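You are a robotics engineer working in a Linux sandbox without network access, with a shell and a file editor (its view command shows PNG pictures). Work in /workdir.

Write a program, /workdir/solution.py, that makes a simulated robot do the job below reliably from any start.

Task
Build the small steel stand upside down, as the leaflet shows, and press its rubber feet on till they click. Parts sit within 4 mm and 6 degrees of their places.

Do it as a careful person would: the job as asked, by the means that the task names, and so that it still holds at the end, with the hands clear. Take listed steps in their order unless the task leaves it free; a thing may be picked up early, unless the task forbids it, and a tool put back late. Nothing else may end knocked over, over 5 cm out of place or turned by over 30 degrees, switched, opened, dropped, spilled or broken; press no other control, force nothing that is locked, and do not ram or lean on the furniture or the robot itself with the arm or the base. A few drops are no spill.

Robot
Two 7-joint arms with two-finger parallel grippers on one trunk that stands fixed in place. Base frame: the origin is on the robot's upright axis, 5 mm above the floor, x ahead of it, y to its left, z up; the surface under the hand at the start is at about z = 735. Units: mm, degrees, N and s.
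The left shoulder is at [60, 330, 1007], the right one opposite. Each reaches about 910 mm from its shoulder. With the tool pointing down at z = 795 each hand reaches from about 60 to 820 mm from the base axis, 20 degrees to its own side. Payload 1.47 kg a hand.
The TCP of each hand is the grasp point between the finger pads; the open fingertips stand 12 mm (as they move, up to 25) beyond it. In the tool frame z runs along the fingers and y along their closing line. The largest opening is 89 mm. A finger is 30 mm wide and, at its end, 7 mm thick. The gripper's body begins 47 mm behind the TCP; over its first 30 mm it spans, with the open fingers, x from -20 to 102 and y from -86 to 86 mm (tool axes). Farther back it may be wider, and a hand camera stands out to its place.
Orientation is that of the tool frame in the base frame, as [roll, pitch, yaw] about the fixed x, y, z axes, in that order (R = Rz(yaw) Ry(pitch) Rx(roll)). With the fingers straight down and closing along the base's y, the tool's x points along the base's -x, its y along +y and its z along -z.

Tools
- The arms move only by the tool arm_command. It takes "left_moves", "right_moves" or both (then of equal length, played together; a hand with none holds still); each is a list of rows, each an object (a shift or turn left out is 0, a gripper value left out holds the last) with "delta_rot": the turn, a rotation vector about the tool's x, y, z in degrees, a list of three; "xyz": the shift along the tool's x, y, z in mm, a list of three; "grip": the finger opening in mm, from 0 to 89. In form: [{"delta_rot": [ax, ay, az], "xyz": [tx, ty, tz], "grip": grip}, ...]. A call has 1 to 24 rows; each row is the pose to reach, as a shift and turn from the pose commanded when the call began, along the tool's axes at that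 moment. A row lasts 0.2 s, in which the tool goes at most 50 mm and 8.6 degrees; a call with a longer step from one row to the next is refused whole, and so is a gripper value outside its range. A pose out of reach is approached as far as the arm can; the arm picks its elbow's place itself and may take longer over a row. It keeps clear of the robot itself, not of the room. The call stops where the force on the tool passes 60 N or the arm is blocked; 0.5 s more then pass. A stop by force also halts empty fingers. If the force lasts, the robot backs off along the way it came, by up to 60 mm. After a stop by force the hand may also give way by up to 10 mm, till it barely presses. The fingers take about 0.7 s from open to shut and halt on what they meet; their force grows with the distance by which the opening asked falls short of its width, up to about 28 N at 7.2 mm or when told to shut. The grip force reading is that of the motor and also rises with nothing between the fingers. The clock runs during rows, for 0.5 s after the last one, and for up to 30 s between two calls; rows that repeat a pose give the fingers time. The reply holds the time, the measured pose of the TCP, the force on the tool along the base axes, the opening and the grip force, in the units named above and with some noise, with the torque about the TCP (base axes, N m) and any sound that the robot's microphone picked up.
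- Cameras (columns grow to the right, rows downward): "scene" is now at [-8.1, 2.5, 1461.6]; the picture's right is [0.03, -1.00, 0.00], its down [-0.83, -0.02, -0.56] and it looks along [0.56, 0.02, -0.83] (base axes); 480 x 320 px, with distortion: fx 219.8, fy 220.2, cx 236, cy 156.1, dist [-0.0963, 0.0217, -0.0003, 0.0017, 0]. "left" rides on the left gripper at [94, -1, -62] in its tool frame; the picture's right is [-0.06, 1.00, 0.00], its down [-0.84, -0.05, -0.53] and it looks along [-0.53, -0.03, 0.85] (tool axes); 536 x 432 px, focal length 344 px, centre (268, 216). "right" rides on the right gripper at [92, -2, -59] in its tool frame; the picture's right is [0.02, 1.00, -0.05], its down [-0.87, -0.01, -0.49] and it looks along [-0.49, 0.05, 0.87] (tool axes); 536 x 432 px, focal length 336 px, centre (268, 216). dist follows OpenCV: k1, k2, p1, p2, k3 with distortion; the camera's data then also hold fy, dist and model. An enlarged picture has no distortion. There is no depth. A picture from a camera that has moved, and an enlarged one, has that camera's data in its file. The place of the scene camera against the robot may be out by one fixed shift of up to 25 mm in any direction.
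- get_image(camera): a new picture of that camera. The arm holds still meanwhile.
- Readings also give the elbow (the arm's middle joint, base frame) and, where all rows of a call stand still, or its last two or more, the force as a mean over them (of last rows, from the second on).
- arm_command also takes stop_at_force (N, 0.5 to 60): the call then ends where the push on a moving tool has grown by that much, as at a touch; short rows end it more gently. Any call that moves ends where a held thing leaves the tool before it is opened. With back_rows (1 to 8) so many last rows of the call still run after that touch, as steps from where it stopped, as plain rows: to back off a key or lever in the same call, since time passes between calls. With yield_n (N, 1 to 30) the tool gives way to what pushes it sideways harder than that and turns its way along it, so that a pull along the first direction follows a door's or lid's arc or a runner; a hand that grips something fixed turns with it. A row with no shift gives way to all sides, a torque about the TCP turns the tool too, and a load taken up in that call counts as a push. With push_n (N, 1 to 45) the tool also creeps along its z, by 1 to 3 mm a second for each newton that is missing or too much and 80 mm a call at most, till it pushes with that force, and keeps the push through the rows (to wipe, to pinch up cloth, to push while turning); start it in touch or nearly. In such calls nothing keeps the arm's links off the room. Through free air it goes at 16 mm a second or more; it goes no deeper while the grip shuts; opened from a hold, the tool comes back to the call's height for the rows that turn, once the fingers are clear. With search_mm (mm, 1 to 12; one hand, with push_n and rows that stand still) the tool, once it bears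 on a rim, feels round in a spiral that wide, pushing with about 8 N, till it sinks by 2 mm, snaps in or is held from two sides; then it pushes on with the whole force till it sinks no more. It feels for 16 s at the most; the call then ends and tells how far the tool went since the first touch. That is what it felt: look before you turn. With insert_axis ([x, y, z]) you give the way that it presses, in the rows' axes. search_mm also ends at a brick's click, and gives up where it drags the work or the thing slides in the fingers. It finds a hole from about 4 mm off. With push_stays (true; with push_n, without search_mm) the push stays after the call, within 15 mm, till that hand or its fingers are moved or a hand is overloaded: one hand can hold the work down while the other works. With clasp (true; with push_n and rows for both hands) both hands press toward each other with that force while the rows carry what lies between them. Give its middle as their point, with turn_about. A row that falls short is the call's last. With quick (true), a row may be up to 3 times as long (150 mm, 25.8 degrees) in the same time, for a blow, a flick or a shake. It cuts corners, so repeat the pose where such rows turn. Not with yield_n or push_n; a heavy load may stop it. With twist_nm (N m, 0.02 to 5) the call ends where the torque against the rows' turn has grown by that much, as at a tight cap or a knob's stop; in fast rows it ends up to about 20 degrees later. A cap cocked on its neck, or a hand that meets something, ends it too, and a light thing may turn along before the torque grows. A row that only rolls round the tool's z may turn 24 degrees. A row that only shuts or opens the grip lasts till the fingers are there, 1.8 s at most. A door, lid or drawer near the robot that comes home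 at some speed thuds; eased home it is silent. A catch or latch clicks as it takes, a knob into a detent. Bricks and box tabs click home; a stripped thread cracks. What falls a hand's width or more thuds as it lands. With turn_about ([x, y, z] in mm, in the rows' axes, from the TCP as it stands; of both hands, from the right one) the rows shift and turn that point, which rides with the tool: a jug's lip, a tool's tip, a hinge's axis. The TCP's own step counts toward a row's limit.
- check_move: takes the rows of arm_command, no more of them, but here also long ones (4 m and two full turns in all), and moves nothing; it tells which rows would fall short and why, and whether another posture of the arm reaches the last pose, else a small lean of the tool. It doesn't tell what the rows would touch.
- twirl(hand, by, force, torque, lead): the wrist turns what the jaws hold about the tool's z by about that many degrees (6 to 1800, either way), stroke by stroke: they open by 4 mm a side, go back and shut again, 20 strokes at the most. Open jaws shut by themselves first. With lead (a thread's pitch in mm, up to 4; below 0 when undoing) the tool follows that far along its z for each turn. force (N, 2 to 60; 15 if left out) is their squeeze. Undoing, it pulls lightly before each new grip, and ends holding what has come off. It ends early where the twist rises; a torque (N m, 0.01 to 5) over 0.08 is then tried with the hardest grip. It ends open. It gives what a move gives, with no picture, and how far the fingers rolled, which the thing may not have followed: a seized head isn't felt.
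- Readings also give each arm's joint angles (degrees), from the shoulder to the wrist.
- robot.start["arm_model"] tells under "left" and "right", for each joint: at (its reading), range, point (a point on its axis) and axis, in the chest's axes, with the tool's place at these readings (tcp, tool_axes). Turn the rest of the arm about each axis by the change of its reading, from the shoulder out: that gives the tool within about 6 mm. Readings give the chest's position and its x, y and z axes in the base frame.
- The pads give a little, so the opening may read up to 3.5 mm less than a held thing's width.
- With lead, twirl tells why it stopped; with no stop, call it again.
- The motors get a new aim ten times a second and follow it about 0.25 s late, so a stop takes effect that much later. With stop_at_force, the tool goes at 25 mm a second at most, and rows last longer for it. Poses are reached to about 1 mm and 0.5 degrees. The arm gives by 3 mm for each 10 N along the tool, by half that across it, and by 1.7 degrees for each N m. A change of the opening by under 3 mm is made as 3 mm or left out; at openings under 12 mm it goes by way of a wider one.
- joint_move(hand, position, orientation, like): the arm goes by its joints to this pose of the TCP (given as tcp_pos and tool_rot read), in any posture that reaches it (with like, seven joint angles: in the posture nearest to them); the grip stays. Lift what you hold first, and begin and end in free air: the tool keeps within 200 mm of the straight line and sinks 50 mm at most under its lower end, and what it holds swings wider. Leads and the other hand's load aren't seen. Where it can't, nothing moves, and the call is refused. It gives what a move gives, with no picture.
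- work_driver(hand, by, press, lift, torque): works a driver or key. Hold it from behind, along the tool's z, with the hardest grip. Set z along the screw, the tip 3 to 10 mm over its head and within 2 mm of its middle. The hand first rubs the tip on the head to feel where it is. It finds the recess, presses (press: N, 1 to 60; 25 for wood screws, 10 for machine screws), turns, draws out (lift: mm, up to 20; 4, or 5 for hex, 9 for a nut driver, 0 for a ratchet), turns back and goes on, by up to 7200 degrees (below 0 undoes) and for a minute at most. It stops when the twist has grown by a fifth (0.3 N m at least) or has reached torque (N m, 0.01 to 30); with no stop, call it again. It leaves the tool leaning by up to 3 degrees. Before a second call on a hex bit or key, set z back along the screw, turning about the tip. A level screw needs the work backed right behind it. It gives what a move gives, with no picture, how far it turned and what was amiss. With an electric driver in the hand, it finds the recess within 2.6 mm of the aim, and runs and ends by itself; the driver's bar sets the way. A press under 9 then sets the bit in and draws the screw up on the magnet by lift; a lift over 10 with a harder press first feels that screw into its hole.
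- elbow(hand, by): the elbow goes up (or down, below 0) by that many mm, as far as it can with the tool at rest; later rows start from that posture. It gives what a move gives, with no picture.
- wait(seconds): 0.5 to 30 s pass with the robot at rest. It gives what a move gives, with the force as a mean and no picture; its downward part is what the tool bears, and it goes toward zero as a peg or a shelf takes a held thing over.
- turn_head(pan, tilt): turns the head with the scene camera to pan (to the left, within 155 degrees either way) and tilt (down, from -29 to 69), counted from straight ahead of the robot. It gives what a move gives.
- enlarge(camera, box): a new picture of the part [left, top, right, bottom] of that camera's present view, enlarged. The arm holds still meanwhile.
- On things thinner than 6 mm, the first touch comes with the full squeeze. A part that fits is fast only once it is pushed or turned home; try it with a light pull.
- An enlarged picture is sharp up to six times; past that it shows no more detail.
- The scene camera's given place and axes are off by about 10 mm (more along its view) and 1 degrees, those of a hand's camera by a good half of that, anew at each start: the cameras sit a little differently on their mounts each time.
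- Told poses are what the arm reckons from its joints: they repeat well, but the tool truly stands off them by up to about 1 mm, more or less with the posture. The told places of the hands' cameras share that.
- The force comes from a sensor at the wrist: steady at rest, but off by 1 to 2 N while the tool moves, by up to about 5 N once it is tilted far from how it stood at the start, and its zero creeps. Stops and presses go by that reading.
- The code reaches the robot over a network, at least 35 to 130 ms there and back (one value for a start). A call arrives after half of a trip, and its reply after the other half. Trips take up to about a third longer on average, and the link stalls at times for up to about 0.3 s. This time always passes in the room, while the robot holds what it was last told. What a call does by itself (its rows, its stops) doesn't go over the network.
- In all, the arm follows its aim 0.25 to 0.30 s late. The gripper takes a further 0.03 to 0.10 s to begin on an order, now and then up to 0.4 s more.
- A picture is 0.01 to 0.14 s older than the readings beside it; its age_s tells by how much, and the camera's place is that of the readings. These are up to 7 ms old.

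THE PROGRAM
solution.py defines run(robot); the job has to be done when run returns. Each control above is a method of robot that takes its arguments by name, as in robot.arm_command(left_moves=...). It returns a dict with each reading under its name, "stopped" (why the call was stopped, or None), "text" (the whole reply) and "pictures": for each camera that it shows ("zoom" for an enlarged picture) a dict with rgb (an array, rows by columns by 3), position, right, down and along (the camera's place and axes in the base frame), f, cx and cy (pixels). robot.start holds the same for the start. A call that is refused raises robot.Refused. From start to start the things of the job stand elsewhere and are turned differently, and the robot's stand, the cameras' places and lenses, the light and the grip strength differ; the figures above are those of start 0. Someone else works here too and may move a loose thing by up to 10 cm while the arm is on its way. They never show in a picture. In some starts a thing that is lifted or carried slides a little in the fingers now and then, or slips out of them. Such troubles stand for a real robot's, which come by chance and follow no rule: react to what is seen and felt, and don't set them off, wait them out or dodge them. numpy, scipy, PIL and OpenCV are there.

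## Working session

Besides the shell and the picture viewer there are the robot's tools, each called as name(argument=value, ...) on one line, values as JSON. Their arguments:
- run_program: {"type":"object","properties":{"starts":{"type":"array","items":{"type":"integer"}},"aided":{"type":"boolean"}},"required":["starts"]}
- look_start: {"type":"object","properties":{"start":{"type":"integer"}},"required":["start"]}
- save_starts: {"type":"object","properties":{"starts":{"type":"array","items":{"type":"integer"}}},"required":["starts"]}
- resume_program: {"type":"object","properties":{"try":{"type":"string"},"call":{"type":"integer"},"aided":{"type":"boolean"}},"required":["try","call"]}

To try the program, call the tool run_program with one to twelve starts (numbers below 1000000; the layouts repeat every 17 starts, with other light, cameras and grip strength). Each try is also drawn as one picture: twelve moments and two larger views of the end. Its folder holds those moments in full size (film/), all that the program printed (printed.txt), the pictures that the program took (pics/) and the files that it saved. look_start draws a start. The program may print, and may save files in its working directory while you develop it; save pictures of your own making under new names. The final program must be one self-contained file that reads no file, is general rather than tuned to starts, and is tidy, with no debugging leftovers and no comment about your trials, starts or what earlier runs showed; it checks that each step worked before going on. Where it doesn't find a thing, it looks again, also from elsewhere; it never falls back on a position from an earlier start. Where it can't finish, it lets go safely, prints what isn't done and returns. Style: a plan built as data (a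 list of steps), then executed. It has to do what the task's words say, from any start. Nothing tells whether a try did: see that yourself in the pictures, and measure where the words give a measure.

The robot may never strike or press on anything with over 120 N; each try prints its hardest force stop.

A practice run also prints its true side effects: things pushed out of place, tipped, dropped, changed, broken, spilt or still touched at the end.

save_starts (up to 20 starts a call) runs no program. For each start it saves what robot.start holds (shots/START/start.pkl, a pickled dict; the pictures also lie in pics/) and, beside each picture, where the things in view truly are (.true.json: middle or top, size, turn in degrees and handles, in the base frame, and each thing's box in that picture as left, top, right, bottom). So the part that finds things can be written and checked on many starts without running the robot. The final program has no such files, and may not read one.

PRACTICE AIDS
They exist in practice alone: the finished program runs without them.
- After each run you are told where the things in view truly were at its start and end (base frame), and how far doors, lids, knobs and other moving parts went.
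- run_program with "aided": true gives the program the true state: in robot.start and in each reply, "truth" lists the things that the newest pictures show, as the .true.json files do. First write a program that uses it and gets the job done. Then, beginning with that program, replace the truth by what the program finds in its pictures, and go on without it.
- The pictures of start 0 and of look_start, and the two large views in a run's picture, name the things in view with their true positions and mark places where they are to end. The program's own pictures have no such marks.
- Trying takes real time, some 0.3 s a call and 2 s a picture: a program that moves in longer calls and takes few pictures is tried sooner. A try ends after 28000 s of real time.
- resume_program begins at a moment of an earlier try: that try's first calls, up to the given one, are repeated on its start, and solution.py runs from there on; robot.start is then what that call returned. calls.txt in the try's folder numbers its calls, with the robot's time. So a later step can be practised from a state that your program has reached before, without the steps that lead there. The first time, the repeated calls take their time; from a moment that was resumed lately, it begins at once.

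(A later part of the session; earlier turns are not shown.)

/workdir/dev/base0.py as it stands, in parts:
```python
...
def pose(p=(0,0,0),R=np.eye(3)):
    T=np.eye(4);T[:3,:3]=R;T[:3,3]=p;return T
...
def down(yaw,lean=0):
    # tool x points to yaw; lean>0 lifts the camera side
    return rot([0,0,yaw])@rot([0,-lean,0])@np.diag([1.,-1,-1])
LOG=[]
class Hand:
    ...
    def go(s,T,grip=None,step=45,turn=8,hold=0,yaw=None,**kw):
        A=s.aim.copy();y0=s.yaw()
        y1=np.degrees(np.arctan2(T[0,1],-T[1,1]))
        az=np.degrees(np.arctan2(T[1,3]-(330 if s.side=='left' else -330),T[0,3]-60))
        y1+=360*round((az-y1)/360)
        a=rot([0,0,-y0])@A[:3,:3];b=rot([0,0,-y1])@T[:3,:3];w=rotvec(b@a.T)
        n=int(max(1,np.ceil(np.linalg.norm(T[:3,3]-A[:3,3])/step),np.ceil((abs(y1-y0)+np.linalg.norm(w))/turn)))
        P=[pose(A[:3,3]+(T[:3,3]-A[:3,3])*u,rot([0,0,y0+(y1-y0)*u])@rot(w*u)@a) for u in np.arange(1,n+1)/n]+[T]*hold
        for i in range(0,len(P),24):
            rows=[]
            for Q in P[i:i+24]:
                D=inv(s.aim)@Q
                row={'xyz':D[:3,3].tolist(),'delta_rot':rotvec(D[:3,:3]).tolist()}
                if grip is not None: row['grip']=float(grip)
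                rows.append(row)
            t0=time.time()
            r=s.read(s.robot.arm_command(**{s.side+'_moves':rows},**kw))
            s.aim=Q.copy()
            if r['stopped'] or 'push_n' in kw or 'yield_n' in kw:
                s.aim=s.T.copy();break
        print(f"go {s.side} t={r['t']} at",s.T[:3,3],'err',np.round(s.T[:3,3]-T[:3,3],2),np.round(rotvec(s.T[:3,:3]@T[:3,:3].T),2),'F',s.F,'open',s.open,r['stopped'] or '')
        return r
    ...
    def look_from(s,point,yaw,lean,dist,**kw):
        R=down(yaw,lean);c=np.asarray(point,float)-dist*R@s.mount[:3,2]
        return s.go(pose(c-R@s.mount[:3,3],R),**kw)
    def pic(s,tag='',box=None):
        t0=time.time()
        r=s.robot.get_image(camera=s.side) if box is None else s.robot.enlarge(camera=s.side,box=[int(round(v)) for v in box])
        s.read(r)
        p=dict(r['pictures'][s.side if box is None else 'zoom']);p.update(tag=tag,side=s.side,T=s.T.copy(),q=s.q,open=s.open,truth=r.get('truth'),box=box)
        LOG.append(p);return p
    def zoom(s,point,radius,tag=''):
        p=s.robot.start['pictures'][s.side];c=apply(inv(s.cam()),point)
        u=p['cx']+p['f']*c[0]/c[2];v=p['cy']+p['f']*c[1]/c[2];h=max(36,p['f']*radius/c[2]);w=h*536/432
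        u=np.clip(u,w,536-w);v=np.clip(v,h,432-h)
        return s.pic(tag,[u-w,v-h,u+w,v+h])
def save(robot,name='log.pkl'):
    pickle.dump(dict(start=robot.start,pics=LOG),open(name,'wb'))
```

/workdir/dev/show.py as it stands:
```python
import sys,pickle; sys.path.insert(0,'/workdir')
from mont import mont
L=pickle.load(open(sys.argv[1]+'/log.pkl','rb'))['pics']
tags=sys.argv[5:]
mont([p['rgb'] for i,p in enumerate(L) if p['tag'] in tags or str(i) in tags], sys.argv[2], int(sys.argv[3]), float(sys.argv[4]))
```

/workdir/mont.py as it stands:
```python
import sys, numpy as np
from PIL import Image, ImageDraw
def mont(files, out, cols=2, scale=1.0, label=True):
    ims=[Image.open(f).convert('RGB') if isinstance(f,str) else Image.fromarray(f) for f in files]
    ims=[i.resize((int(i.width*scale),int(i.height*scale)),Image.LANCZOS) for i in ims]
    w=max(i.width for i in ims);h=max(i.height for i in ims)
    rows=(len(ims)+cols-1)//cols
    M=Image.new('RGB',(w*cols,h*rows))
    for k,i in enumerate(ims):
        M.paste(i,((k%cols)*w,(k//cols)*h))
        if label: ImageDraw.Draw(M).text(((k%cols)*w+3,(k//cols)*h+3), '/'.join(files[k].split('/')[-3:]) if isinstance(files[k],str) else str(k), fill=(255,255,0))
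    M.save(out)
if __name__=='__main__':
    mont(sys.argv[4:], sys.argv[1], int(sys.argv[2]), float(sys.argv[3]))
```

```bash
cd /workdir; D=$(ls -d runs/* | tail -1); cut -c1-330 $D/printed.txt | grep -v '^n ' | head -64; python3 dev/show.py $D pics/m1.png 5 0.56 a
```

```text
go right t=55.3 at [ 463.9 -138.5 1039.8] err [-0.2  0.8 -0.2] [0. 0. 0.] F [0.2 0.1 0.1] open 25.9 
go right t=58.4 at [ 511.4 -240.3 1024.1] err [-1.08  1.4   0.6 ] [ 0.11 -0.17  0.2 ] F [ 0.1  0.1 -0.2] open 50.0 
go right t=60.2 at [ 511.9 -240.7  844.3] err [-0.58  1.    0.8 ] [ 0.11 -0.17  0.2 ] F [0.  0.1 0. ] open 50.0 
fit short [ 0.51  0.52  0.29  0.21 -0.09  0.36]
go right t=61.7 at [ 512.1 -239.8  774.3] err [-0.52  1.24  0.49] [-0.14  0.02  0.34] F [-0.1 -0.1  0. ] open 50.0 
go right t=62.8 at [ 512.1 -239.8  774.5] err [-0.52  1.24  0.69] [-0.17 -0.12  0.34] F [-0.2  0.   0. ] open 30.4 
   >> right_mean force: [-0.25, -0.08, 0.24] | right_moment: [0.0, -0.07, 0.0] | right_grasp_force: 28.0
go right t=65.4 at [ 512.4 -239.5  974.3] err [-0.22  1.54  0.49] [-0.09 -0.07  0.34] F [ 0.  -0.2 -1.6] open 30.4 
   >> right_mean force: [-0.22, -0.21, -1.26] | right_moment: [0.04, -0.02, 0.0] | right_grasp_force: 28.0
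go right t=66.8 at [ 484.3 -151.4  968.4] err [-1.3   1.72  0.5 ] [ 0.01 -0.1   0.2 ] F [ 0.1 -0.3 -1.6] open 30.4 
go right t=67.9 at [ 484.8 -152.1  948.1] err [-0.8   1.02  0.2 ] [ 0.11 -0.09  0.3 ] F [-0.2 -0.3 -1.1] open 30.4 
fit short [-0.34 -0.01 -1.   -0.05  0.32  0.23]
G [10.18 -0.06 28.06] [ 0.05 -0.32 -0.23]
go right t=69.0 at [ 484.7 -151.8  942.6] err [-1.09  1.36  0.65] [-0.03 -0.18 -0.07] F [ 0.3 -0.2 -1.2] open 30.4 
go right t=73.4 at [ 485.7 -152.1  879.9] err [-0.09  1.06  3.75] [-0.05  0.02  0.03] F [-0.1 -0.2  0.1] open 30.4 stopped in row 17 (right hand): the force on the tool changed by as much as was asked; the commanded pose now lies on the row's line, as far along as the tool got
   >> right_moment: [-0.01, 0.13, 0.0] | right_grasp_force: 28.0 | stopped in row 17 (right hand): the force on the tool changed by as much as was asked; the commanded pose now lies on the row's line, as far along as the tool got
depth err [ 0.03  1.04 -0.24]
go right t=74.4 at [ 485.7 -152.1  879.8] err [ 0.   0.  -0.1] [0. 0. 0.] F [ 0.   0.  -0.1] open 49.7 
   >> right_mean force: [0.07, -0.07, 0.01] | right_moment: [0.0, 0.0, 0.0] | right_grasp_force: 0.0
go right t=75.8 at [ 485.3 -151.9  960.2] err [-0.4  0.2  0.3] [ 0.  0. -0.] F [0.  0.  0.2] open 49.7 
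fit short [ 0.07  0.58  0.16 -0.79 -0.41 -0.2 ]
go right t=76.9 at [ 484.6 -152.4 1039.3] err [-1.1 -0.3 -0.7] [ 0.  0. -0.] F [ 0.   0.  -0.5] open 49.7 
go right t=79.5 at [ 360.4 -294.4 1037.9] err [-0.6  -0.4  -0.49] [ 0.2  -0.03  0.5 ] F [-0.1 -0.2  0.1] open 49.7 
go right t=81.2 at [ 360.6 -294.2  857.9] err [-0.4  -0.2  -0.49] [ 0.07 -0.21  0.2 ] F [ 0.1 -0.3  0.3] open 49.7 
fit sleeve [ 0.32  0.34  0.23 -0.02  0.   -0.03]
go right t=82.7 at [ 360.7 -294.5  788.5] err [-0.01 -0.88 -0.12] [-0.02 -0.18  0.23] F [-0.2 -0.3  0.4] open 49.7 
go right t=83.9 at [ 360.6 -294.4  788.5] err [-0.11 -0.78 -0.12] [-0.02 -0.18  0.23] F [-0.2 -0.2  0.5] open 24.5 
   >> right_mean force: [-0.18, -0.17, 0.49] | right_moment: [0.04, -0.03, 0.01] | right_grasp_force: 28.1
go right t=86.4 at [ 360.2 -294.3  988.5] err [-0.51 -0.68 -0.12] [ 0.08 -0.2   0.23] F [ 0.   0.2 -0.5] open 24.5 
   >> right_mean force: [-0.14, 0.11, -0.23] | right_moment: [-0.03, -0.01, 0.01] | right_grasp_force: 27.1
go right t=87.8 at [ 397.4 -162.7  982. ] err [-1.02  0.67 -0.78] [-0.08 -0.21  0.2 ] F [-0.2 -0.2 -0.5] open 24.5 
go right t=89.0 at [ 397.8 -164.2  962.3] err [-0.62 -0.83 -0.48] [-0.09 -0.11  0.1 ] F [ 0.   0.3 -0.4] open 24.5 
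fit sleeve [ 0.26 -0.01 -0.6   0.02 -0.69  0.22]
G [ 0.26  0.02 42.49] [-0.02  0.69 -0.22]
go right t=90.1 at [ 397.4 -163.   956.5] err [-0.97  0.11  0.11] [-0.09 -0.19  0.32] F [-0.3 -0.2 -0.6] open 24.5 
go right t=94.3 at [ 398.7 -162.9  896.5] err [0.33 0.21 3.08] [ 0.22 -0.25  0.32] F [-0.2 -0.2  0.5] open 24.5 stopped in row 16 (right hand): the force on the tool changed by as much as was asked; the commanded pose now lies on the row's line, as far along as the tool got
   >> right_moment: [0.03, -0.02, 0.01] | right_grasp_force: 28.0 | stopped in row 16 (right hand): the force on the tool changed by as much as was asked; the commanded pose now lies on the row's line, as far along as the tool got
depth err [ 0.32 -0.56 -0.92]
go right t=95.3 at [ 397.7 -162.8  896.6] err [-1.   0.1  0.1] [0. 0. 0.] F [ 0.  -0.3  0. ] open 50.0 
   >> right_mean force: [0.0, -0.24, 0.1] | right_moment: [0.04, -0.01, 0.01] | right_grasp_force: 0.0
go right t=96.7 at [ 397.9 -163.4  976.5] err [-0.8 -0.5  0. ] [-0.31  0.06 -0.  ] F [-0.5  0.2 -0.2] open 50.0 
fit sleeve [ 0.41 -0.35 -0.31  0.03 -0.09  0.08]
go right t=97.7 at [ 397.7 -162.6 1040.2] err [-1.   0.3  0.2] [-0.3  -0.04 -0.  ] F [-0.3  0.  -0.4] open 50.0 
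go right t=99.5 at [ 333.1 -396.1 1027.7] err [-1.9 -0.1  1.2] [-0.   0.1  0.1] F [-0.2 -0.2  0.2] open 50.0 
go right t=101.2 at [ 333.2 -396.7  848.2] err [-1.8 -0.7  1.7] [-0.2  0.2  0.1] F [-0.3 -0.1 -0.2] open 50.0 
fit foot [ 0.28 -0.76 -0.42 -0.06 -0.13  0.1 ]
go right t=102.7 at [ 334.  -396.6  777.2] err [-1.73 -0.82  1.12] [-0.33  0.26 -0.1 ] F [-0.4  0.2  0.2] open 50.0 
go right t=103.9 at [ 333.9 -396.5  777.2] err [-1.83 -0.72  1.12] [-0.33  0.26 -0.1 ] F [-0.4  0.2  0.3] open 25.6 
   >> right_mean force: [-0.36, 0.17, 0.2] | right_moment: [-0.03, -0.07, 0.01] | right_grasp_force: 28.0
go right t=106.4 at [ 334.1 -396.2  977.6] err [-1.63 -0.42  1.52] [-0.23  0.26  0.  ] F [-0.3  0.  -0.5] open 25.6 
   >> right_mean force: [-0.5, 0.16, -0.01] | right_moment: [0.0, -0.05, 0.01] | right_grasp_force: 28.0
go right t=109.0 at [ 397.6 -164.9  971.5] err [-0.82 -1.53  0.6 ] [-0.13  0.29 -0.4 ] F [ 0.  -0.2  0. ] open 25.6 
go right t=110.9 at [ 397.9 -164.5  951.3] err [-0.52 -1.13  0.4 ] [-0.13  0.29 -0.4 ] F [-0.2  0.  -0.1] open 26.5 
fit foot [ 0.58 -0.08 -0.86 -0.27  0.57 -0.12]
G [-0.88 -0.07 30.86] [ 0.27 -0.57  0.12]
go right t=112.0 at [ 398.  -165.5  944.2] err [-0.6  -1.26 -0.55] [-0.16 -0.09 -0.02] F [-0.4 -0.1 -0.2] open 26.5 
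go right t=113.8 at [ 398.  -164.7  929. ] err [-0.6  -0.46  5.38] [-0.16 -0.09 -0.02] F [ 0.5 -0.1  0.4] open 26.5 stopped in row 6 (right hand): the force on the tool changed by as much as was asked; the commanded pose now lies on the row's line, as far along as the tool got
   >> right_moment: [0.04, 0.01, 0.01] | right_grasp_force: 27.1 | stopped in row 6 (right hand): the force on the tool changed by as much as was asked; the commanded pose now lies on the row's line, as far along as the tool got
depth err [-0.48  0.61  1.38]
go right t=116.0 at [ 400.5 -163.4  928.7] err [ 2.5  1.3 -0.3] [ 0.15 -0.39 -0.  ] F [-2.5 -1.6 15.8] open 26.5 
   >> right_mean force: [-2.48, -1.38, 13.93] | right_moment: [-0.06, 0.14, 0.0] | right_grasp_force: 27.8
depth err [ 0.57 -2.24  1.08]
go right t=118.2 at [ 401.8 -163.   928.3] err [ 1.3  0.4 -0.4] [ 0.21 -0.08 -0.1 ] F [-3.2 -2.2 25.4] open 26.5 
   >> right_mean force: [-3.4, -2.04, 23.64] | right_moment: [-0.03, 0.19, -0.01] | right_grasp_force: 27.7
```

View /workdir/pics/m1.png

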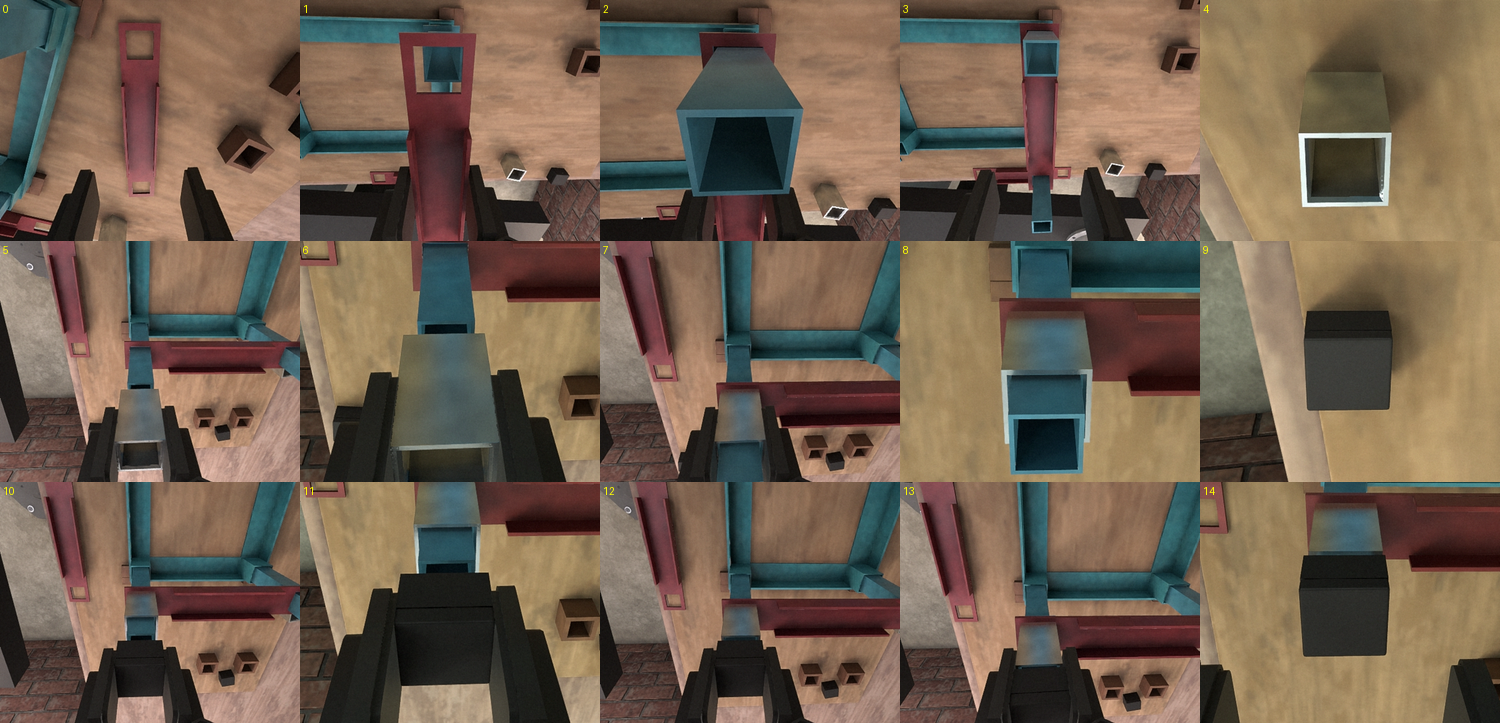

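```bash
cd /workdir/dev && cat > e4.py <<'EOF'
import io,contextlib
def run(robot):
  buf=io.StringIO()
  with contextlib.redirect_stdout(buf):
    R=Hand(robot,'right');L=Hand(robot,'left')
    park={'left':pose([380,400,1100],down(0)),'right':pose([380,-440,1100],down(0))}
    L.go(pose([0,0,1100-L.aim[2,3]])@L.aim);L.go(park['left'])
    R.look_from([500,-50,750],90,30,470,hold=1);p=R.pic('over')
    fr=np.array([t['centre'] for t in p['truth'] if t['name']=='stand frame'][0])
    for H,sg in((R,-1),(L,1)):
        az=np.degrees(np.arctan2(fr[1]-330*sg,fr[0]-60))
        for dy,lean,d in [(120,0,320),(55,30,450),(-10,35,270),(-140,-10,400),(-100,10,290)]:
            H.look_from(fr,az-sg*dy,lean,d,hold=1);H.pic('cal');H.zoom(fr,135,'calz') if 135*robot.start['pictures'][H.side]['f']/d<216 else H.pic('calz')
        for k,y in enumerate((90,250,410)):
            for x in ((90,-90) if k%2 else (-90,90)):
                H.look_from(fr+[x,sg*y,-19],90*sg,np.degrees(np.arcsin(-H.mount[0,2])),400,hold=1);H.pic('survey')
        H.go(park[H.side])
    s=robot.get_image(camera='scene');LOG.append(dict(s['pictures']['scene'],tag='scene',truth=s['truth']))
    save(robot)
  open('moves.txt','w').write(buf.getvalue())
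EOF
sed -i "s/'F',s.F,'open'/'q',np.round(s.q).astype(int),'elbow',r[s.side+'_elbow'],'F',s.F,'open'/" base0.py; cat base0.py e4.py > ../solution.py
```

```text
(no output)
```

run_program(starts=[1,2,3,4,5,6,7,8,9,10,11,12], aided=true)

```text
start 1: the program crashed; ended at 10 s after 4 calls; force stops 0; side effects: none; picture: runs/007_start1/film.png
truly, at the start (base frame, mm): stand leg middle [484.0, 190.0, 839.0], turned 91.0 degrees; square sleeve middle [649.0, 211.0, 761.0], turned 26.0 degrees; stand leg middle [496.0, -369.0, 839.0], turned 89.0 degrees; square sleeve middle [453.0, -537.0, 768.0], turned 129.0 degrees; stand leg middle [571.0, -394.0, 839.0], turned 91.0 degrees; square sleeve middle [471.0, -474.0, 779.0], turned 147.0 degrees; stand leg middle [558.0, 192.0, 839.0], turned 91.0 degrees; square sleeve middle [264.0, 172.0, 779.0], turned 138.0 degrees; long rail middle [422.0, 67.0, 766.0], turned 178.0 degrees; long rail middle [430.0, 139.0, 766.0], turned -10.0 degrees; short rail middle [457.0, -267.0, 766.0], turned 0.0 degrees; short rail middle [647.0, -281.0, 762.0], turned 76.0 degrees; rubber foot middle [507.0, 261.0, 769.0], turned 75.0 degrees; rubber foot middle [617.0, -465.0, 769.0], turned -12.0 degrees; rubber foot middle [299.0, -292.0, 769.0], turned -104.0 degrees; rubber foot middle [314.0, 5.0, 769.0], turned 148.0 degrees
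truly, at the end (base frame, mm): stand leg middle [484.0, 190.0, 839.0], turned 91.0 degrees; square sleeve middle [649.0, 211.0, 761.0], turned 26.0 degrees; stand leg middle [496.0, -369.0, 839.0], turned 89.0 degrees; square sleeve middle [453.0, -537.0, 768.0], turned 129.0 degrees; stand leg middle [558.0, 192.0, 839.0], turned 91.0 degrees; square sleeve middle [264.0, 172.0, 779.0], turned 138.0 degrees; long rail middle [422.0, 67.0, 766.0], turned 178.0 degrees; long rail middle [430.0, 139.0, 766.0], turned -10.0 degrees; short rail middle [457.0, -267.0, 766.0], turned 0.0 degrees; short rail middle [647.0, -281.0, 762.0], turned 76.0 degrees; rubber foot middle [507.0, 261.0, 769.0], turned 75.0 degrees; rubber foot middle [299.0, -292.0, 769.0], turned -104.0 degrees; rubber foot middle [314.0, 5.0, 769.0], turned 148.0 degrees; paint tin middle [578.0, 482.0, 828.0], turned 33.0 degrees; stand frame middle [444.0, -104.0, 779.0], turned -89.0 degrees; stand kit board middle [444.0, -104.0, 766.0], turned -89.0 degrees
Traceback (most recent call last):
  File "solution.py", line 78, in run
    fr=np.array([t['centre'] for t in p['truth'] if t['name']=='stand frame'][0])
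                ~~~~~~~~~~~~~~~~~~~~~~~~~~~~~~~~~~~~~~~~~~~~~~~~~~~~~~~~~~~~~^^^
IndexError: list index out of range

start 2: the program crashed; ended at 10 s after 4 calls; force stops 0; side effects: none; picture: runs/007_start2/film.png
truly, at the start (base frame, mm): stand leg middle [555.0, 227.0, 836.0], turned 178.0 degrees; square sleeve middle [619.0, -21.0, 774.0], turned -146.0 degrees; stand leg middle [526.0, -375.0, 836.0], turned 87.0 degrees; square sleeve middle [350.0, -261.0, 774.0], turned 19.0 degrees; stand leg middle [602.0, -379.0, 836.0], turned 87.0 degrees; square sleeve middle [647.0, -327.0, 774.0], turned 82.0 degrees; stand leg middle [632.0, 223.0, 836.0], turned 87.0 degrees; square sleeve middle [680.0, 240.0, 774.0], turned -155.0 degrees; long rail middle [511.0, 97.0, 761.0], turned -174.0 degrees; long rail middle [512.0, 175.0, 761.0], turned 177.0 degrees; short rail middle [649.0, -260.0, 761.0], turned 34.0 degrees; short rail middle [368.0, -332.0, 761.0], turned -154.0 degrees; rubber foot middle [602.0, 290.0, 764.0], turned 110.0 degrees; rubber foot middle [643.0, -446.0, 764.0], turned -170.0 degrees; rubber foot middle [296.0, -455.0, 764.0], turned -42.0 degrees; rubber foot middle [447.0, 257.0, 764.0], turned 87.0 degrees
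truly, at the end (base frame, mm): stand leg middle [555.0, 227.0, 836.0], turned 178.0 degrees; square sleeve middle [619.0, -21.0, 774.0], turned -146.0 degrees; stand leg middle [526.0, -375.0, 836.0], turned 87.0 degrees; square sleeve middle [350.0, -261.0, 774.0], turned 19.0 degrees; stand leg middle [602.0, -379.0, 836.0], turned 87.0 degrees; square sleeve middle [647.0, -327.0, 774.0], turned 82.0 degrees; stand leg middle [632.0, 223.0, 836.0], turned 87.0 degrees; square sleeve middle [680.0, 240.0, 774.0], turned -155.0 degrees; long rail middle [511.0, 97.0, 761.0], turned -174.0 degrees; long rail middle [512.0, 175.0, 761.0], turned 177.0 degrees; short rail middle [649.0, -260.0, 761.0], turned 34.0 degrees; short rail middle [368.0, -332.0, 761.0], turned -154.0 degrees; rubber foot middle [602.0, 290.0, 764.0], turned 110.0 degrees; rubber foot middle [643.0, -446.0, 764.0], turned -170.0 degrees; rubber foot middle [296.0, -455.0, 764.0], turned -42.0 degrees; rubber foot middle [447.0, 257.0, 764.0], turned 87.0 degrees
Traceback (most recent call last):
  File "solution.py", line 78, in run
    fr=np.array([t['centre'] for t in p['truth'] if t['name']=='stand frame'][0])
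                ~~~~~~~~~~~~~~~~~~~~~~~~~~~~~~~~~~~~~~~~~~~~~~~~~~~~~~~~~~~~~^^^
IndexError: list index out of range

start 3: the program crashed; ended at 10 s after 4 calls; force stops 0; side effects: none; picture: runs/007_start3/film.png
truly, at the start (base frame, mm): stand leg middle [577.0, 265.0, 827.0], turned -173.0 degrees; square sleeve middle [480.0, 130.0, 766.0], turned -82.0 degrees; stand leg middle [615.0, -326.0, 827.0], turned 94.0 degrees; square sleeve middle [468.0, -216.0, 766.0], turned -122.0 degrees; stand leg middle [690.0, -321.0, 827.0], turned 94.0 degrees; square sleeve middle [411.0, -278.0, 766.0], turned 179.0 degrees; stand leg middle [652.0, 269.0, 827.0], turned 94.0 degrees; square sleeve middle [593.0, 351.0, 766.0], turned 56.0 degrees; long rail middle [684.0, 27.0, 753.0], turned -77.0 degrees; long rail middle [540.0, 190.0, 753.0], turned -173.0 degrees; short rail middle [747.0, -190.0, 749.0], turned -87.0 degrees; short rail middle [598.0, -195.0, 753.0], turned -6.0 degrees; rubber foot middle [371.0, 225.0, 756.0], turned 30.0 degrees; rubber foot middle [611.0, -458.0, 745.0], turned -13.0 degrees; rubber foot middle [656.0, -273.0, 756.0], turned -44.0 degrees; rubber foot middle [391.0, -25.0, 756.0], turned 47.0 degrees
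truly, at the end (base frame, mm): stand leg middle [577.0, 265.0, 827.0], turned -173.0 degrees; square sleeve middle [480.0, 130.0, 766.0], turned -82.0 degrees; stand leg middle [615.0, -326.0, 827.0], turned 94.0 degrees; square sleeve middle [468.0, -216.0, 766.0], turned -122.0 degrees; stand leg middle [690.0, -321.0, 827.0], turned 94.0 degrees; square sleeve middle [411.0, -278.0, 766.0], turned 179.0 degrees; stand leg middle [652.0, 269.0, 827.0], turned 94.0 degrees; square sleeve middle [593.0, 351.0, 766.0], turned 56.0 degrees; long rail middle [684.0, 27.0, 753.0], turned -77.0 degrees; long rail middle [540.0, 190.0, 753.0], turned -173.0 degrees; short rail middle [747.0, -190.0, 749.0], turned -87.0 degrees; short rail middle [598.0, -195.0, 753.0], turned -6.0 degrees; rubber foot middle [371.0, 225.0, 756.0], turned 30.0 degrees; rubber foot middle [656.0, -273.0, 756.0], turned -44.0 degrees; rubber foot middle [391.0, -25.0, 756.0], turned 47.0 degrees; stand frame middle [549.0, -34.0, 766.0], turned -86.0 degrees
Traceback (most recent call last):
  File "solution.py", line 78, in run
    fr=np.array([t['centre'] for t in p['truth'] if t['name']=='stand frame'][0])
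                ~~~~~~~~~~~~~~~~~~~~~~~~~~~~~~~~~~~~~~~~~~~~~~~~~~~~~~~~~~~~~^^^
IndexError: list index out of range

start 4: the program crashed; ended at 10 s after 4 calls; force stops 0; side effects: none; picture: runs/007_start4/film.png
truly, at the start (base frame, mm): stand leg middle [542.0, 296.0, 828.0], turned 98.0 degrees; square sleeve middle [534.0, 335.0, 764.0], turned 7.0 degrees; stand leg middle [610.0, -328.0, 828.0], turned 96.0 degrees; square sleeve middle [398.0, -34.0, 764.0], turned -153.0 degrees; stand leg middle [689.0, -320.0, 828.0], turned 96.0 degrees; square sleeve middle [719.0, -122.0, 764.0], turned -10.0 degrees; stand leg middle [621.0, 304.0, 828.0], turned -88.0 degrees; square sleeve middle [379.0, 411.0, 752.0], turned 85.0 degrees; long rail middle [522.0, 157.0, 751.0], turned 175.0 degrees; long rail middle [507.0, 237.0, 751.0], turned -170.0 degrees; short rail middle [534.0, -189.0, 751.0], turned -176.0 degrees; short rail middle [554.0, -281.0, 751.0], turned -2.0 degrees; rubber foot middle [330.0, 239.0, 754.0], turned 110.0 degrees; rubber foot middle [696.0, -379.0, 754.0], turned -141.0 degrees; rubber foot middle [388.0, -127.0, 754.0], turned -142.0 degrees; rubber foot middle [529.0, 392.0, 754.0], turned 133.0 degrees
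truly, at the end (base frame, mm): stand leg middle [542.0, 296.0, 828.0], turned 98.0 degrees; square sleeve middle [534.0, 335.0, 764.0], turned 7.0 degrees; stand leg middle [610.0, -328.0, 828.0], turned 96.0 degrees; square sleeve middle [398.0, -34.0, 764.0], turned -153.0 degrees; stand leg middle [689.0, -320.0, 828.0], turned 96.0 degrees; square sleeve middle [719.0, -122.0, 764.0], turned -10.0 degrees; stand leg middle [621.0, 304.0, 828.0], turned -88.0 degrees; square sleeve middle [379.0, 411.0, 752.0], turned 85.0 degrees; long rail middle [522.0, 157.0, 751.0], turned 175.0 degrees; long rail middle [507.0, 237.0, 751.0], turned -170.0 degrees; short rail middle [534.0, -189.0, 751.0], turned -176.0 degrees; short rail middle [554.0, -281.0, 751.0], turned -2.0 degrees; rubber foot middle [330.0, 239.0, 754.0], turned 110.0 degrees; rubber foot middle [388.0, -127.0, 754.0], turned -142.0 degrees; rubber foot middle [529.0, 392.0, 754.0], turned 133.0 degrees; stand frame middle [526.0, -22.0, 763.0], turned -84.0 degrees
Traceback (most recent call last):
  File "solution.py", line 78, in run
    fr=np.array([t['centre'] for t in p['truth'] if t['name']=='stand frame'][0])
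                ~~~~~~~~~~~~~~~~~~~~~~~~~~~~~~~~~~~~~~~~~~~~~~~~~~~~~~~~~~~~~^^^
IndexError: list index out of range

start 5: the program crashed; ended at 10 s after 4 calls; force stops 0; side effects: none; picture: runs/007_start5/film.png
truly, at the start (base frame, mm): stand leg middle [643.0, 202.0, 832.0], turned 84.0 degrees; square sleeve middle [771.0, 253.0, 768.0], turned 112.0 degrees; stand leg middle [573.0, -420.0, 832.0], turned 84.0 degrees; square sleeve middle [713.0, -411.0, 768.0], turned 110.0 degrees; stand leg middle [652.0, -429.0, 832.0], turned 88.0 degrees; square sleeve middle [411.0, -322.0, 768.0], turned 135.0 degrees; stand leg middle [722.0, 194.0, 832.0], turned 84.0 degrees; square sleeve middle [717.0, 272.0, 768.0], turned 16.0 degrees; long rail middle [582.0, 64.0, 755.0], turned 175.0 degrees; long rail middle [582.0, 153.0, 755.0], turned 174.0 degrees; short rail middle [557.0, -295.0, 755.0], turned 156.0 degrees; short rail middle [704.0, -178.0, 755.0], turned -99.0 degrees; rubber foot middle [598.0, 287.0, 758.0], turned -37.0 degrees; rubber foot middle [436.0, -488.0, 758.0], turned 17.0 degrees; rubber foot middle [417.0, -418.0, 758.0], turned -42.0 degrees; rubber foot middle [531.0, 297.0, 758.0], turned 88.0 degrees
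truly, at the end (base frame, mm): stand leg middle [643.0, 202.0, 832.0], turned 84.0 degrees; square sleeve middle [771.0, 253.0, 768.0], turned 112.0 degrees; stand leg middle [573.0, -420.0, 832.0], turned 84.0 degrees; square sleeve middle [713.0, -411.0, 768.0], turned 110.0 degrees; stand leg middle [652.0, -429.0, 832.0], turned 88.0 degrees; square sleeve middle [411.0, -322.0, 768.0], turned 135.0 degrees; stand leg middle [722.0, 194.0, 832.0], turned 84.0 degrees; square sleeve middle [717.0, 272.0, 768.0], turned 16.0 degrees; long rail middle [582.0, 64.0, 755.0], turned 175.0 degrees; long rail middle [582.0, 153.0, 755.0], turned 174.0 degrees; short rail middle [557.0, -295.0, 755.0], turned 156.0 degrees; short rail middle [704.0, -178.0, 755.0], turned -99.0 degrees; rubber foot middle [598.0, 287.0, 758.0], turned -37.0 degrees; rubber foot middle [417.0, -418.0, 758.0], turned -42.0 degrees; rubber foot middle [531.0, 297.0, 758.0], turned 88.0 degrees; stand frame middle [559.0, -104.0, 768.0], turned -96.0 degrees
Traceback (most recent call last):
  File "solution.py", line 78, in run
    fr=np.array([t['centre'] for t in p['truth'] if t['name']=='stand frame'][0])
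                ~~~~~~~~~~~~~~~~~~~~~~~~~~~~~~~~~~~~~~~~~~~~~~~~~~~~~~~~~~~~~^^^
IndexError: list index out of range

start 6: the program crashed; ended at 10 s after 4 calls; force stops 0; side effects: none; picture: runs/007_start6/film.png
truly, at the start (base frame, mm): stand leg middle [457.0, 199.0, 842.0], turned 90.0 degrees; square sleeve middle [244.0, 190.0, 779.0], turned 143.0 degrees; stand leg middle [454.0, -417.0, 842.0], turned 90.0 degrees; square sleeve middle [402.0, -570.0, 760.0], turned 26.0 degrees; stand leg middle [532.0, -418.0, 842.0], turned 88.0 degrees; square sleeve middle [614.0, -260.0, 767.0], turned 34.0 degrees; stand leg middle [535.0, 199.0, 842.0], turned 89.0 degrees; square sleeve middle [500.0, 289.0, 779.0], turned -145.0 degrees; long rail middle [404.0, 66.0, 766.0], turned 172.0 degrees; long rail middle [414.0, 125.0, 766.0], turned 173.0 degrees; short rail middle [320.0, -368.0, 766.0], turned -41.0 degrees; short rail middle [542.0, -195.0, 766.0], turned -93.0 degrees; rubber foot middle [378.0, 338.0, 757.0], turned -117.0 degrees; rubber foot middle [258.0, -97.0, 769.0], turned -4.0 degrees; rubber foot middle [491.0, -474.0, 769.0], turned 122.0 degrees; rubber foot middle [298.0, 269.0, 769.0], turned -21.0 degrees
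truly, at the end (base frame, mm): stand leg middle [457.0, 199.0, 842.0], turned 90.0 degrees; square sleeve middle [244.0, 190.0, 779.0], turned 143.0 degrees; stand leg middle [454.0, -417.0, 842.0], turned 90.0 degrees; square sleeve middle [402.0, -570.0, 760.0], turned 26.0 degrees; square sleeve middle [614.0, -260.0, 767.0], turned 34.0 degrees; stand leg middle [535.0, 199.0, 842.0], turned 89.0 degrees; square sleeve middle [500.0, 289.0, 779.0], turned -145.0 degrees; long rail middle [404.0, 66.0, 766.0], turned 172.0 degrees; long rail middle [414.0, 125.0, 766.0], turned 173.0 degrees; short rail middle [320.0, -368.0, 766.0], turned -41.0 degrees; short rail middle [542.0, -195.0, 766.0], turned -93.0 degrees; rubber foot middle [378.0, 338.0, 757.0], turned -117.0 degrees; rubber foot middle [258.0, -97.0, 769.0], turned -4.0 degrees; rubber foot middle [491.0, -474.0, 769.0], turned 122.0 degrees; rubber foot middle [298.0, 269.0, 769.0], turned -21.0 degrees; stand frame middle [406.0, -109.0, 779.0], turned -90.0 degrees
Traceback (most recent call last):
  File "solution.py", line 78, in run
    fr=np.array([t['centre'] for t in p['truth'] if t['name']=='stand frame'][0])
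                ~~~~~~~~~~~~~~~~~~~~~~~~~~~~~~~~~~~~~~~~~~~~~~~~~~~~~~~~~~~~~^^^
IndexError: list index out of range

start 7: the program crashed; ended at 10 s after 4 calls; force stops 0; side effects: none; picture: runs/007_start7/film.png
truly, at the start (base frame, mm): stand leg middle [451.0, 253.0, 835.0], turned 90.0 degrees; square sleeve middle [281.0, 187.0, 775.0], turned -158.0 degrees; stand leg middle [455.0, -334.0, 835.0], turned 90.0 degrees; square sleeve middle [626.0, -307.0, 757.0], turned 171.0 degrees; stand leg middle [530.0, -333.0, 835.0], turned 4.0 degrees; square sleeve middle [300.0, -253.0, 775.0], turned 178.0 degrees; stand leg middle [524.0, 225.0, 835.0], turned 78.0 degrees; square sleeve middle [375.0, 405.0, 764.0], turned -102.0 degrees; long rail middle [430.0, 138.0, 762.0], turned 172.0 degrees; long rail middle [232.0, 182.0, 762.0], turned -88.0 degrees; short rail middle [593.0, -396.0, 762.0], turned -1.0 degrees; short rail middle [609.0, -252.0, 760.0], turned -176.0 degrees; rubber foot middle [492.0, 338.0, 765.0], turned -26.0 degrees; rubber foot middle [260.0, -64.0, 765.0], turned 38.0 degrees; rubber foot middle [405.0, -437.0, 765.0], turned 58.0 degrees; rubber foot middle [423.0, 382.0, 758.0], turned -67.0 degrees
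truly, at the end (base frame, mm): stand leg middle [451.0, 253.0, 835.0], turned 90.0 degrees; square sleeve middle [281.0, 187.0, 775.0], turned -158.0 degrees; stand leg middle [455.0, -334.0, 835.0], turned 90.0 degrees; square sleeve middle [626.0, -307.0, 757.0], turned 171.0 degrees; stand leg middle [530.0, -333.0, 835.0], turned 4.0 degrees; square sleeve middle [300.0, -253.0, 775.0], turned 178.0 degrees; stand leg middle [524.0, 225.0, 835.0], turned 78.0 degrees; square sleeve middle [375.0, 405.0, 764.0], turned -102.0 degrees; long rail middle [430.0, 138.0, 762.0], turned 172.0 degrees; long rail middle [232.0, 182.0, 762.0], turned -88.0 degrees; short rail middle [593.0, -396.0, 762.0], turned -1.0 degrees; short rail middle [609.0, -252.0, 760.0], turned -176.0 degrees; rubber foot middle [492.0, 338.0, 765.0], turned -26.0 degrees; rubber foot middle [260.0, -64.0, 765.0], turned 38.0 degrees; rubber foot middle [405.0, -437.0, 765.0], turned 58.0 degrees; rubber foot middle [423.0, 382.0, 758.0], turned -67.0 degrees
Traceback (most recent call last):
  File "solution.py", line 78, in run
    fr=np.array([t['centre'] for t in p['truth'] if t['name']=='stand frame'][0])
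                ~~~~~~~~~~~~~~~~~~~~~~~~~~~~~~~~~~~~~~~~~~~~~~~~~~~~~~~~~~~~~^^^
IndexError: list index out of range

start 8: the program crashed; ended at 10 s after 4 calls; force stops 0; side effects: none; picture: runs/007_start8/film.png
truly, at the start (base frame, mm): stand leg middle [548.0, 275.0, 828.0], turned 90.0 degrees; square sleeve middle [676.0, 68.0, 766.0], turned -139.0 degrees; stand leg middle [547.0, -327.0, 828.0], turned 90.0 degrees; square sleeve middle [589.0, -397.0, 766.0], turned -163.0 degrees; stand leg middle [623.0, -327.0, 828.0], turned 90.0 degrees; stand leg middle [624.0, 275.0, 828.0], turned -92.0 degrees; square sleeve middle [506.0, 324.0, 766.0], turned 135.0 degrees; long rail middle [361.0, -77.0, 753.0], turned -89.0 degrees; long rail middle [511.0, 192.0, 753.0], turned 180.0 degrees; short rail middle [392.0, -454.0, 752.0], turned 62.0 degrees; short rail middle [498.0, -284.0, 753.0], turned -152.0 degrees; rubber foot middle [353.0, 348.0, 756.0], turned -105.0 degrees; rubber foot middle [692.0, -356.0, 752.0], turned 146.0 degrees; rubber foot middle [616.0, -173.0, 756.0], turned -12.0 degrees; rubber foot middle [571.0, 407.0, 749.0], turned -172.0 degrees; stand frame middle [500.0, -26.0, 766.0], turned -90.0 degrees
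truly, at the end (base frame, mm): stand leg middle [548.0, 275.0, 828.0], turned 90.0 degrees; square sleeve middle [676.0, 68.0, 766.0], turned -139.0 degrees; stand leg middle [547.0, -327.0, 828.0], turned 90.0 degrees; stand leg middle [623.0, -327.0, 828.0], turned 90.0 degrees; square sleeve middle [355.0, -281.0, 766.0], turned 28.0 degrees; stand leg middle [624.0, 275.0, 828.0], turned -92.0 degrees; square sleeve middle [506.0, 324.0, 766.0], turned 135.0 degrees; long rail middle [361.0, -77.0, 753.0], turned -89.0 degrees; long rail middle [511.0, 192.0, 753.0], turned 180.0 degrees; short rail middle [392.0, -454.0, 752.0], turned 62.0 degrees; short rail middle [498.0, -284.0, 753.0], turned -152.0 degrees; rubber foot middle [353.0, 348.0, 756.0], turned -105.0 degrees; rubber foot middle [692.0, -356.0, 752.0], turned 146.0 degrees; rubber foot middle [616.0, -173.0, 756.0], turned -12.0 degrees; rubber foot middle [571.0, 407.0, 749.0], turned -172.0 degrees; stand frame middle [500.0, -26.0, 766.0], turned -90.0 degrees
Traceback (most recent call last):
  File "solution.py", line 78, in run
    fr=np.array([t['centre'] for t in p['truth'] if t['name']=='stand frame'][0])
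                ~~~~~~~~~~~~~~~~~~~~~~~~~~~~~~~~~~~~~~~~~~~~~~~~~~~~~~~~~~~~~^^^
IndexError: list index out of range

start 9: the program crashed; ended at 21 s after 5 calls; force stops 0; side effects: none; picture: runs/007_start9/film.png
truly, at the start (base frame, mm): stand leg middle [667.0, 253.0, 839.0], turned 86.0 degrees; square sleeve middle [602.0, 409.0, 768.0], turned -74.0 degrees; stand leg middle [629.0, -338.0, 839.0], turned 86.0 degrees; square sleeve middle [719.0, -395.0, 779.0], turned 130.0 degrees; stand leg middle [704.0, -342.0, 839.0], turned 86.0 degrees; square sleeve middle [611.0, -420.0, 779.0], turned 137.0 degrees; stand leg middle [742.0, 248.0, 839.0], turned 86.0 degrees; square sleeve middle [723.0, 330.0, 779.0], turned -92.0 degrees; long rail middle [612.0, 134.0, 766.0], turned 176.0 degrees; long rail middle [627.0, 198.0, 766.0], turned -179.0 degrees; short rail middle [473.0, -483.0, 762.0], turned -89.0 degrees; short rail middle [735.0, -73.0, 766.0], turned -88.0 degrees; rubber foot middle [579.0, 290.0, 769.0], turned -161.0 degrees; rubber foot middle [422.0, -52.0, 769.0], turned 36.0 degrees; rubber foot middle [414.0, -238.0, 769.0], turned -128.0 degrees; rubber foot middle [674.0, 327.0, 769.0], turned 138.0 degrees
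truly, at the end (base frame, mm): stand leg middle [667.0, 253.0, 839.0], turned 86.0 degrees; square sleeve middle [602.0, 409.0, 768.0], turned -74.0 degrees; stand leg middle [629.0, -338.0, 839.0], turned 86.0 degrees; square sleeve middle [719.0, -395.0, 779.0], turned 130.0 degrees; stand leg middle [704.0, -342.0, 839.0], turned 86.0 degrees; square sleeve middle [611.0, -420.0, 779.0], turned 137.0 degrees; stand leg middle [742.0, 248.0, 839.0], turned 86.0 degrees; square sleeve middle [723.0, 330.0, 779.0], turned -92.0 degrees; long rail middle [612.0, 134.0, 766.0], turned 176.0 degrees; long rail middle [627.0, 198.0, 766.0], turned -179.0 degrees; short rail middle [473.0, -483.0, 762.0], turned -89.0 degrees; short rail middle [735.0, -73.0, 766.0], turned -88.0 degrees; rubber foot middle [579.0, 290.0, 769.0], turned -161.0 degrees; rubber foot middle [422.0, -52.0, 769.0], turned 36.0 degrees; rubber foot middle [414.0, -238.0, 769.0], turned -128.0 degrees; rubber foot middle [674.0, 327.0, 769.0], turned 138.0 degrees
Traceback (most recent call last):
  File "solution.py", line 78, in run
    fr=np.array([t['centre'] for t in p['truth'] if t['name']=='stand frame'][0])
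                ~~~~~~~~~~~~~~~~~~~~~~~~~~~~~~~~~~~~~~~~~~~~~~~~~~~~~~~~~~~~~^^^
IndexError: list index out of range

start 10: the program crashed; ended at 10 s after 4 calls; force stops 0; side effects: none; picture: runs/007_start10/film.png
truly, at the start (base frame, mm): stand leg middle [582.0, 287.0, 828.0], turned 94.0 degrees; square sleeve middle [622.0, 330.0, 763.0], turned 49.0 degrees; stand leg middle [627.0, -341.0, 828.0], turned 4.0 degrees; square sleeve middle [484.0, -200.0, 763.0], turned 131.0 degrees; stand leg middle [707.0, -335.0, 828.0], turned 94.0 degrees; square sleeve middle [393.0, -231.0, 763.0], turned 35.0 degrees; stand leg middle [662.0, 293.0, 828.0], turned 94.0 degrees; square sleeve middle [712.0, 291.0, 763.0], turned 43.0 degrees; long rail middle [715.0, -25.0, 750.0], turned -72.0 degrees; long rail middle [545.0, 199.0, 750.0], turned 177.0 degrees; short rail middle [685.0, -424.0, 750.0], turned -154.0 degrees; short rail middle [748.0, -180.0, 750.0], turned -173.0 degrees; rubber foot middle [510.0, 319.0, 753.0], turned 47.0 degrees; rubber foot middle [408.0, -312.0, 753.0], turned -64.0 degrees; rubber foot middle [545.0, -250.0, 753.0], turned -130.0 degrees; rubber foot middle [586.0, 369.0, 753.0], turned 101.0 degrees
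truly, at the end (base frame, mm): stand leg middle [582.0, 287.0, 828.0], turned 94.0 degrees; square sleeve middle [622.0, 330.0, 763.0], turned 49.0 degrees; square sleeve middle [484.0, -200.0, 763.0], turned 131.0 degrees; square sleeve middle [393.0, -231.0, 763.0], turned 35.0 degrees; stand leg middle [662.0, 293.0, 828.0], turned 94.0 degrees; square sleeve middle [712.0, 291.0, 763.0], turned 43.0 degrees; long rail middle [715.0, -25.0, 750.0], turned -72.0 degrees; long rail middle [545.0, 199.0, 750.0], turned 177.0 degrees; short rail middle [685.0, -424.0, 750.0], turned -154.0 degrees; short rail middle [748.0, -180.0, 750.0], turned -173.0 degrees; rubber foot middle [510.0, 319.0, 753.0], turned 47.0 degrees; rubber foot middle [408.0, -312.0, 753.0], turned -64.0 degrees; rubber foot middle [545.0, -250.0, 753.0], turned -130.0 degrees; rubber foot middle [586.0, 369.0, 753.0], turned 101.0 degrees; stand frame middle [555.0, -31.0, 763.0], turned -86.0 degrees; stand kit board middle [555.0, -31.0, 749.0], turned -86.0 degrees
Traceback (most recent call last):
  File "solution.py", line 78, in run
    fr=np.array([t['centre'] for t in p['truth'] if t['name']=='stand frame'][0])
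                ~~~~~~~~~~~~~~~~~~~~~~~~~~~~~~~~~~~~~~~~~~~~~~~~~~~~~~~~~~~~~^^^
IndexError: list index out of range

start 11: the program ran to its end; ended at 91 s after 62 calls; force stops 0; side effects: none; picture: runs/007_start11/film.png
truly, at the start (base frame, mm): stand leg middle [545.0, 217.0, 824.0], turned 88.0 degrees; square sleeve middle [382.0, 288.0, 762.0], turned 166.0 degrees; stand leg middle [519.0, -389.0, 824.0], turned 88.0 degrees; square sleeve middle [655.0, -294.0, 762.0], turned 33.0 degrees; stand leg middle [596.0, -393.0, 824.0], turned 2.0 degrees; square sleeve middle [597.0, -231.0, 762.0], turned 72.0 degrees; stand leg middle [622.0, 213.0, 824.0], turned 88.0 degrees; square sleeve middle [327.0, 144.0, 762.0], turned -68.0 degrees; long rail middle [506.0, 100.0, 749.0], turned -178.0 degrees; long rail middle [500.0, 170.0, 749.0], turned 176.0 degrees; short rail middle [637.0, -462.0, 749.0], turned -7.0 degrees; short rail middle [464.0, -329.0, 749.0], turned 167.0 degrees; rubber foot middle [492.0, 285.0, 752.0], turned -92.0 degrees; rubber foot middle [455.0, -522.0, 740.0], turned 85.0 degrees; rubber foot middle [376.0, 351.0, 740.0], turned 173.0 degrees; stand frame middle [484.0, -84.0, 761.0], turned -92.0 degrees
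truly, at the end (base frame, mm): stand leg middle [545.0, 217.0, 824.0], turned 88.0 degrees; square sleeve middle [382.0, 288.0, 762.0], turned 166.0 degrees; stand leg middle [519.0, -389.0, 824.0], turned 88.0 degrees; square sleeve middle [655.0, -294.0, 762.0], turned 33.0 degrees; stand leg middle [596.0, -393.0, 824.0], turned 2.0 degrees; square sleeve middle [597.0, -231.0, 762.0], turned 72.0 degrees; stand leg middle [622.0, 213.0, 824.0], turned 88.0 degrees; square sleeve middle [327.0, 144.0, 762.0], turned -68.0 degrees; long rail middle [506.0, 100.0, 749.0], turned -178.0 degrees; long rail middle [500.0, 170.0, 749.0], turned 176.0 degrees; short rail middle [637.0, -462.0, 749.0], turned -7.0 degrees; short rail middle [464.0, -329.0, 749.0], turned 167.0 degrees; rubber foot middle [492.0, 285.0, 752.0], turned -92.0 degrees; rubber foot middle [304.0, -511.0, 746.0], turned -44.0 degrees; rubber foot middle [455.0, -522.0, 740.0], turned 85.0 degrees; rubber foot middle [376.0, 351.0, 740.0], turned 173.0 degrees

start 12: the program crashed; ended at 10 s after 4 calls; force stops 0; side effects: none; picture: runs/007_start12/film.png
truly, at the start (base frame, mm): stand leg middle [575.0, 271.0, 830.0], turned 93.0 degrees; square sleeve middle [357.0, 305.0, 769.0], turned -177.0 degrees; stand leg middle [604.0, -328.0, 830.0], turned 93.0 degrees; square sleeve middle [389.0, -296.0, 769.0], turned -138.0 degrees; stand leg middle [680.0, -325.0, 830.0], turned 93.0 degrees; square sleeve middle [725.0, -261.0, 769.0], turned 94.0 degrees; stand leg middle [623.0, 278.0, 830.0], turned -79.0 degrees; square sleeve middle [387.0, 362.0, 769.0], turned -135.0 degrees; long rail middle [545.0, 145.0, 756.0], turned -173.0 degrees; long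 rail middle [542.0, 209.0, 756.0], turned 180.0 degrees; short rail middle [613.0, -215.0, 756.0], turned 7.0 degrees; short rail middle [597.0, -469.0, 751.0], turned -161.0 degrees; rubber foot middle [483.0, 305.0, 759.0], turned 100.0 degrees; rubber foot middle [488.0, -336.0, 759.0], turned -151.0 degrees; rubber foot middle [471.0, -225.0, 759.0], turned 8.0 degrees; rubber foot middle [615.0, 340.0, 759.0], turned -82.0 degrees
truly, at the end (base frame, mm): stand leg middle [575.0, 271.0, 830.0], turned 93.0 degrees; square sleeve middle [357.0, 305.0, 769.0], turned -177.0 degrees; stand leg middle [604.0, -328.0, 830.0], turned 93.0 degrees; square sleeve middle [389.0, -296.0, 769.0], turned -138.0 degrees; stand leg middle [680.0, -325.0, 830.0], turned 93.0 degrees; square sleeve middle [725.0, -261.0, 769.0], turned 94.0 degrees; stand leg middle [623.0, 278.0, 830.0], turned -79.0 degrees; square sleeve middle [387.0, 362.0, 769.0], turned -135.0 degrees; long rail middle [545.0, 145.0, 756.0], turned -173.0 degrees; long rail middle [542.0, 209.0, 756.0], turned 180.0 degrees; short rail middle [613.0, -215.0, 756.0], turned 7.0 degrees; rubber foot middle [483.0, 305.0, 759.0], turned 100.0 degrees; rubber foot middle [488.0, -336.0, 759.0], turned -151.0 degrees; rubber foot middle [471.0, -225.0, 759.0], turned 8.0 degrees; rubber foot middle [615.0, 340.0, 759.0], turned -82.0 degrees; oil can middle [474.0, 576.0, 830.0], turned -136.0 degrees
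Traceback (most recent call last):
  File "solution.py", line 78, in run
    fr=np.array([t['centre'] for t in p['truth'] if t['name']=='stand frame'][0])
                ~~~~~~~~~~~~~~~~~~~~~~~~~~~~~~~~~~~~~~~~~~~~~~~~~~~~~~~~~~~~~^^^
IndexError: list index out of range
```

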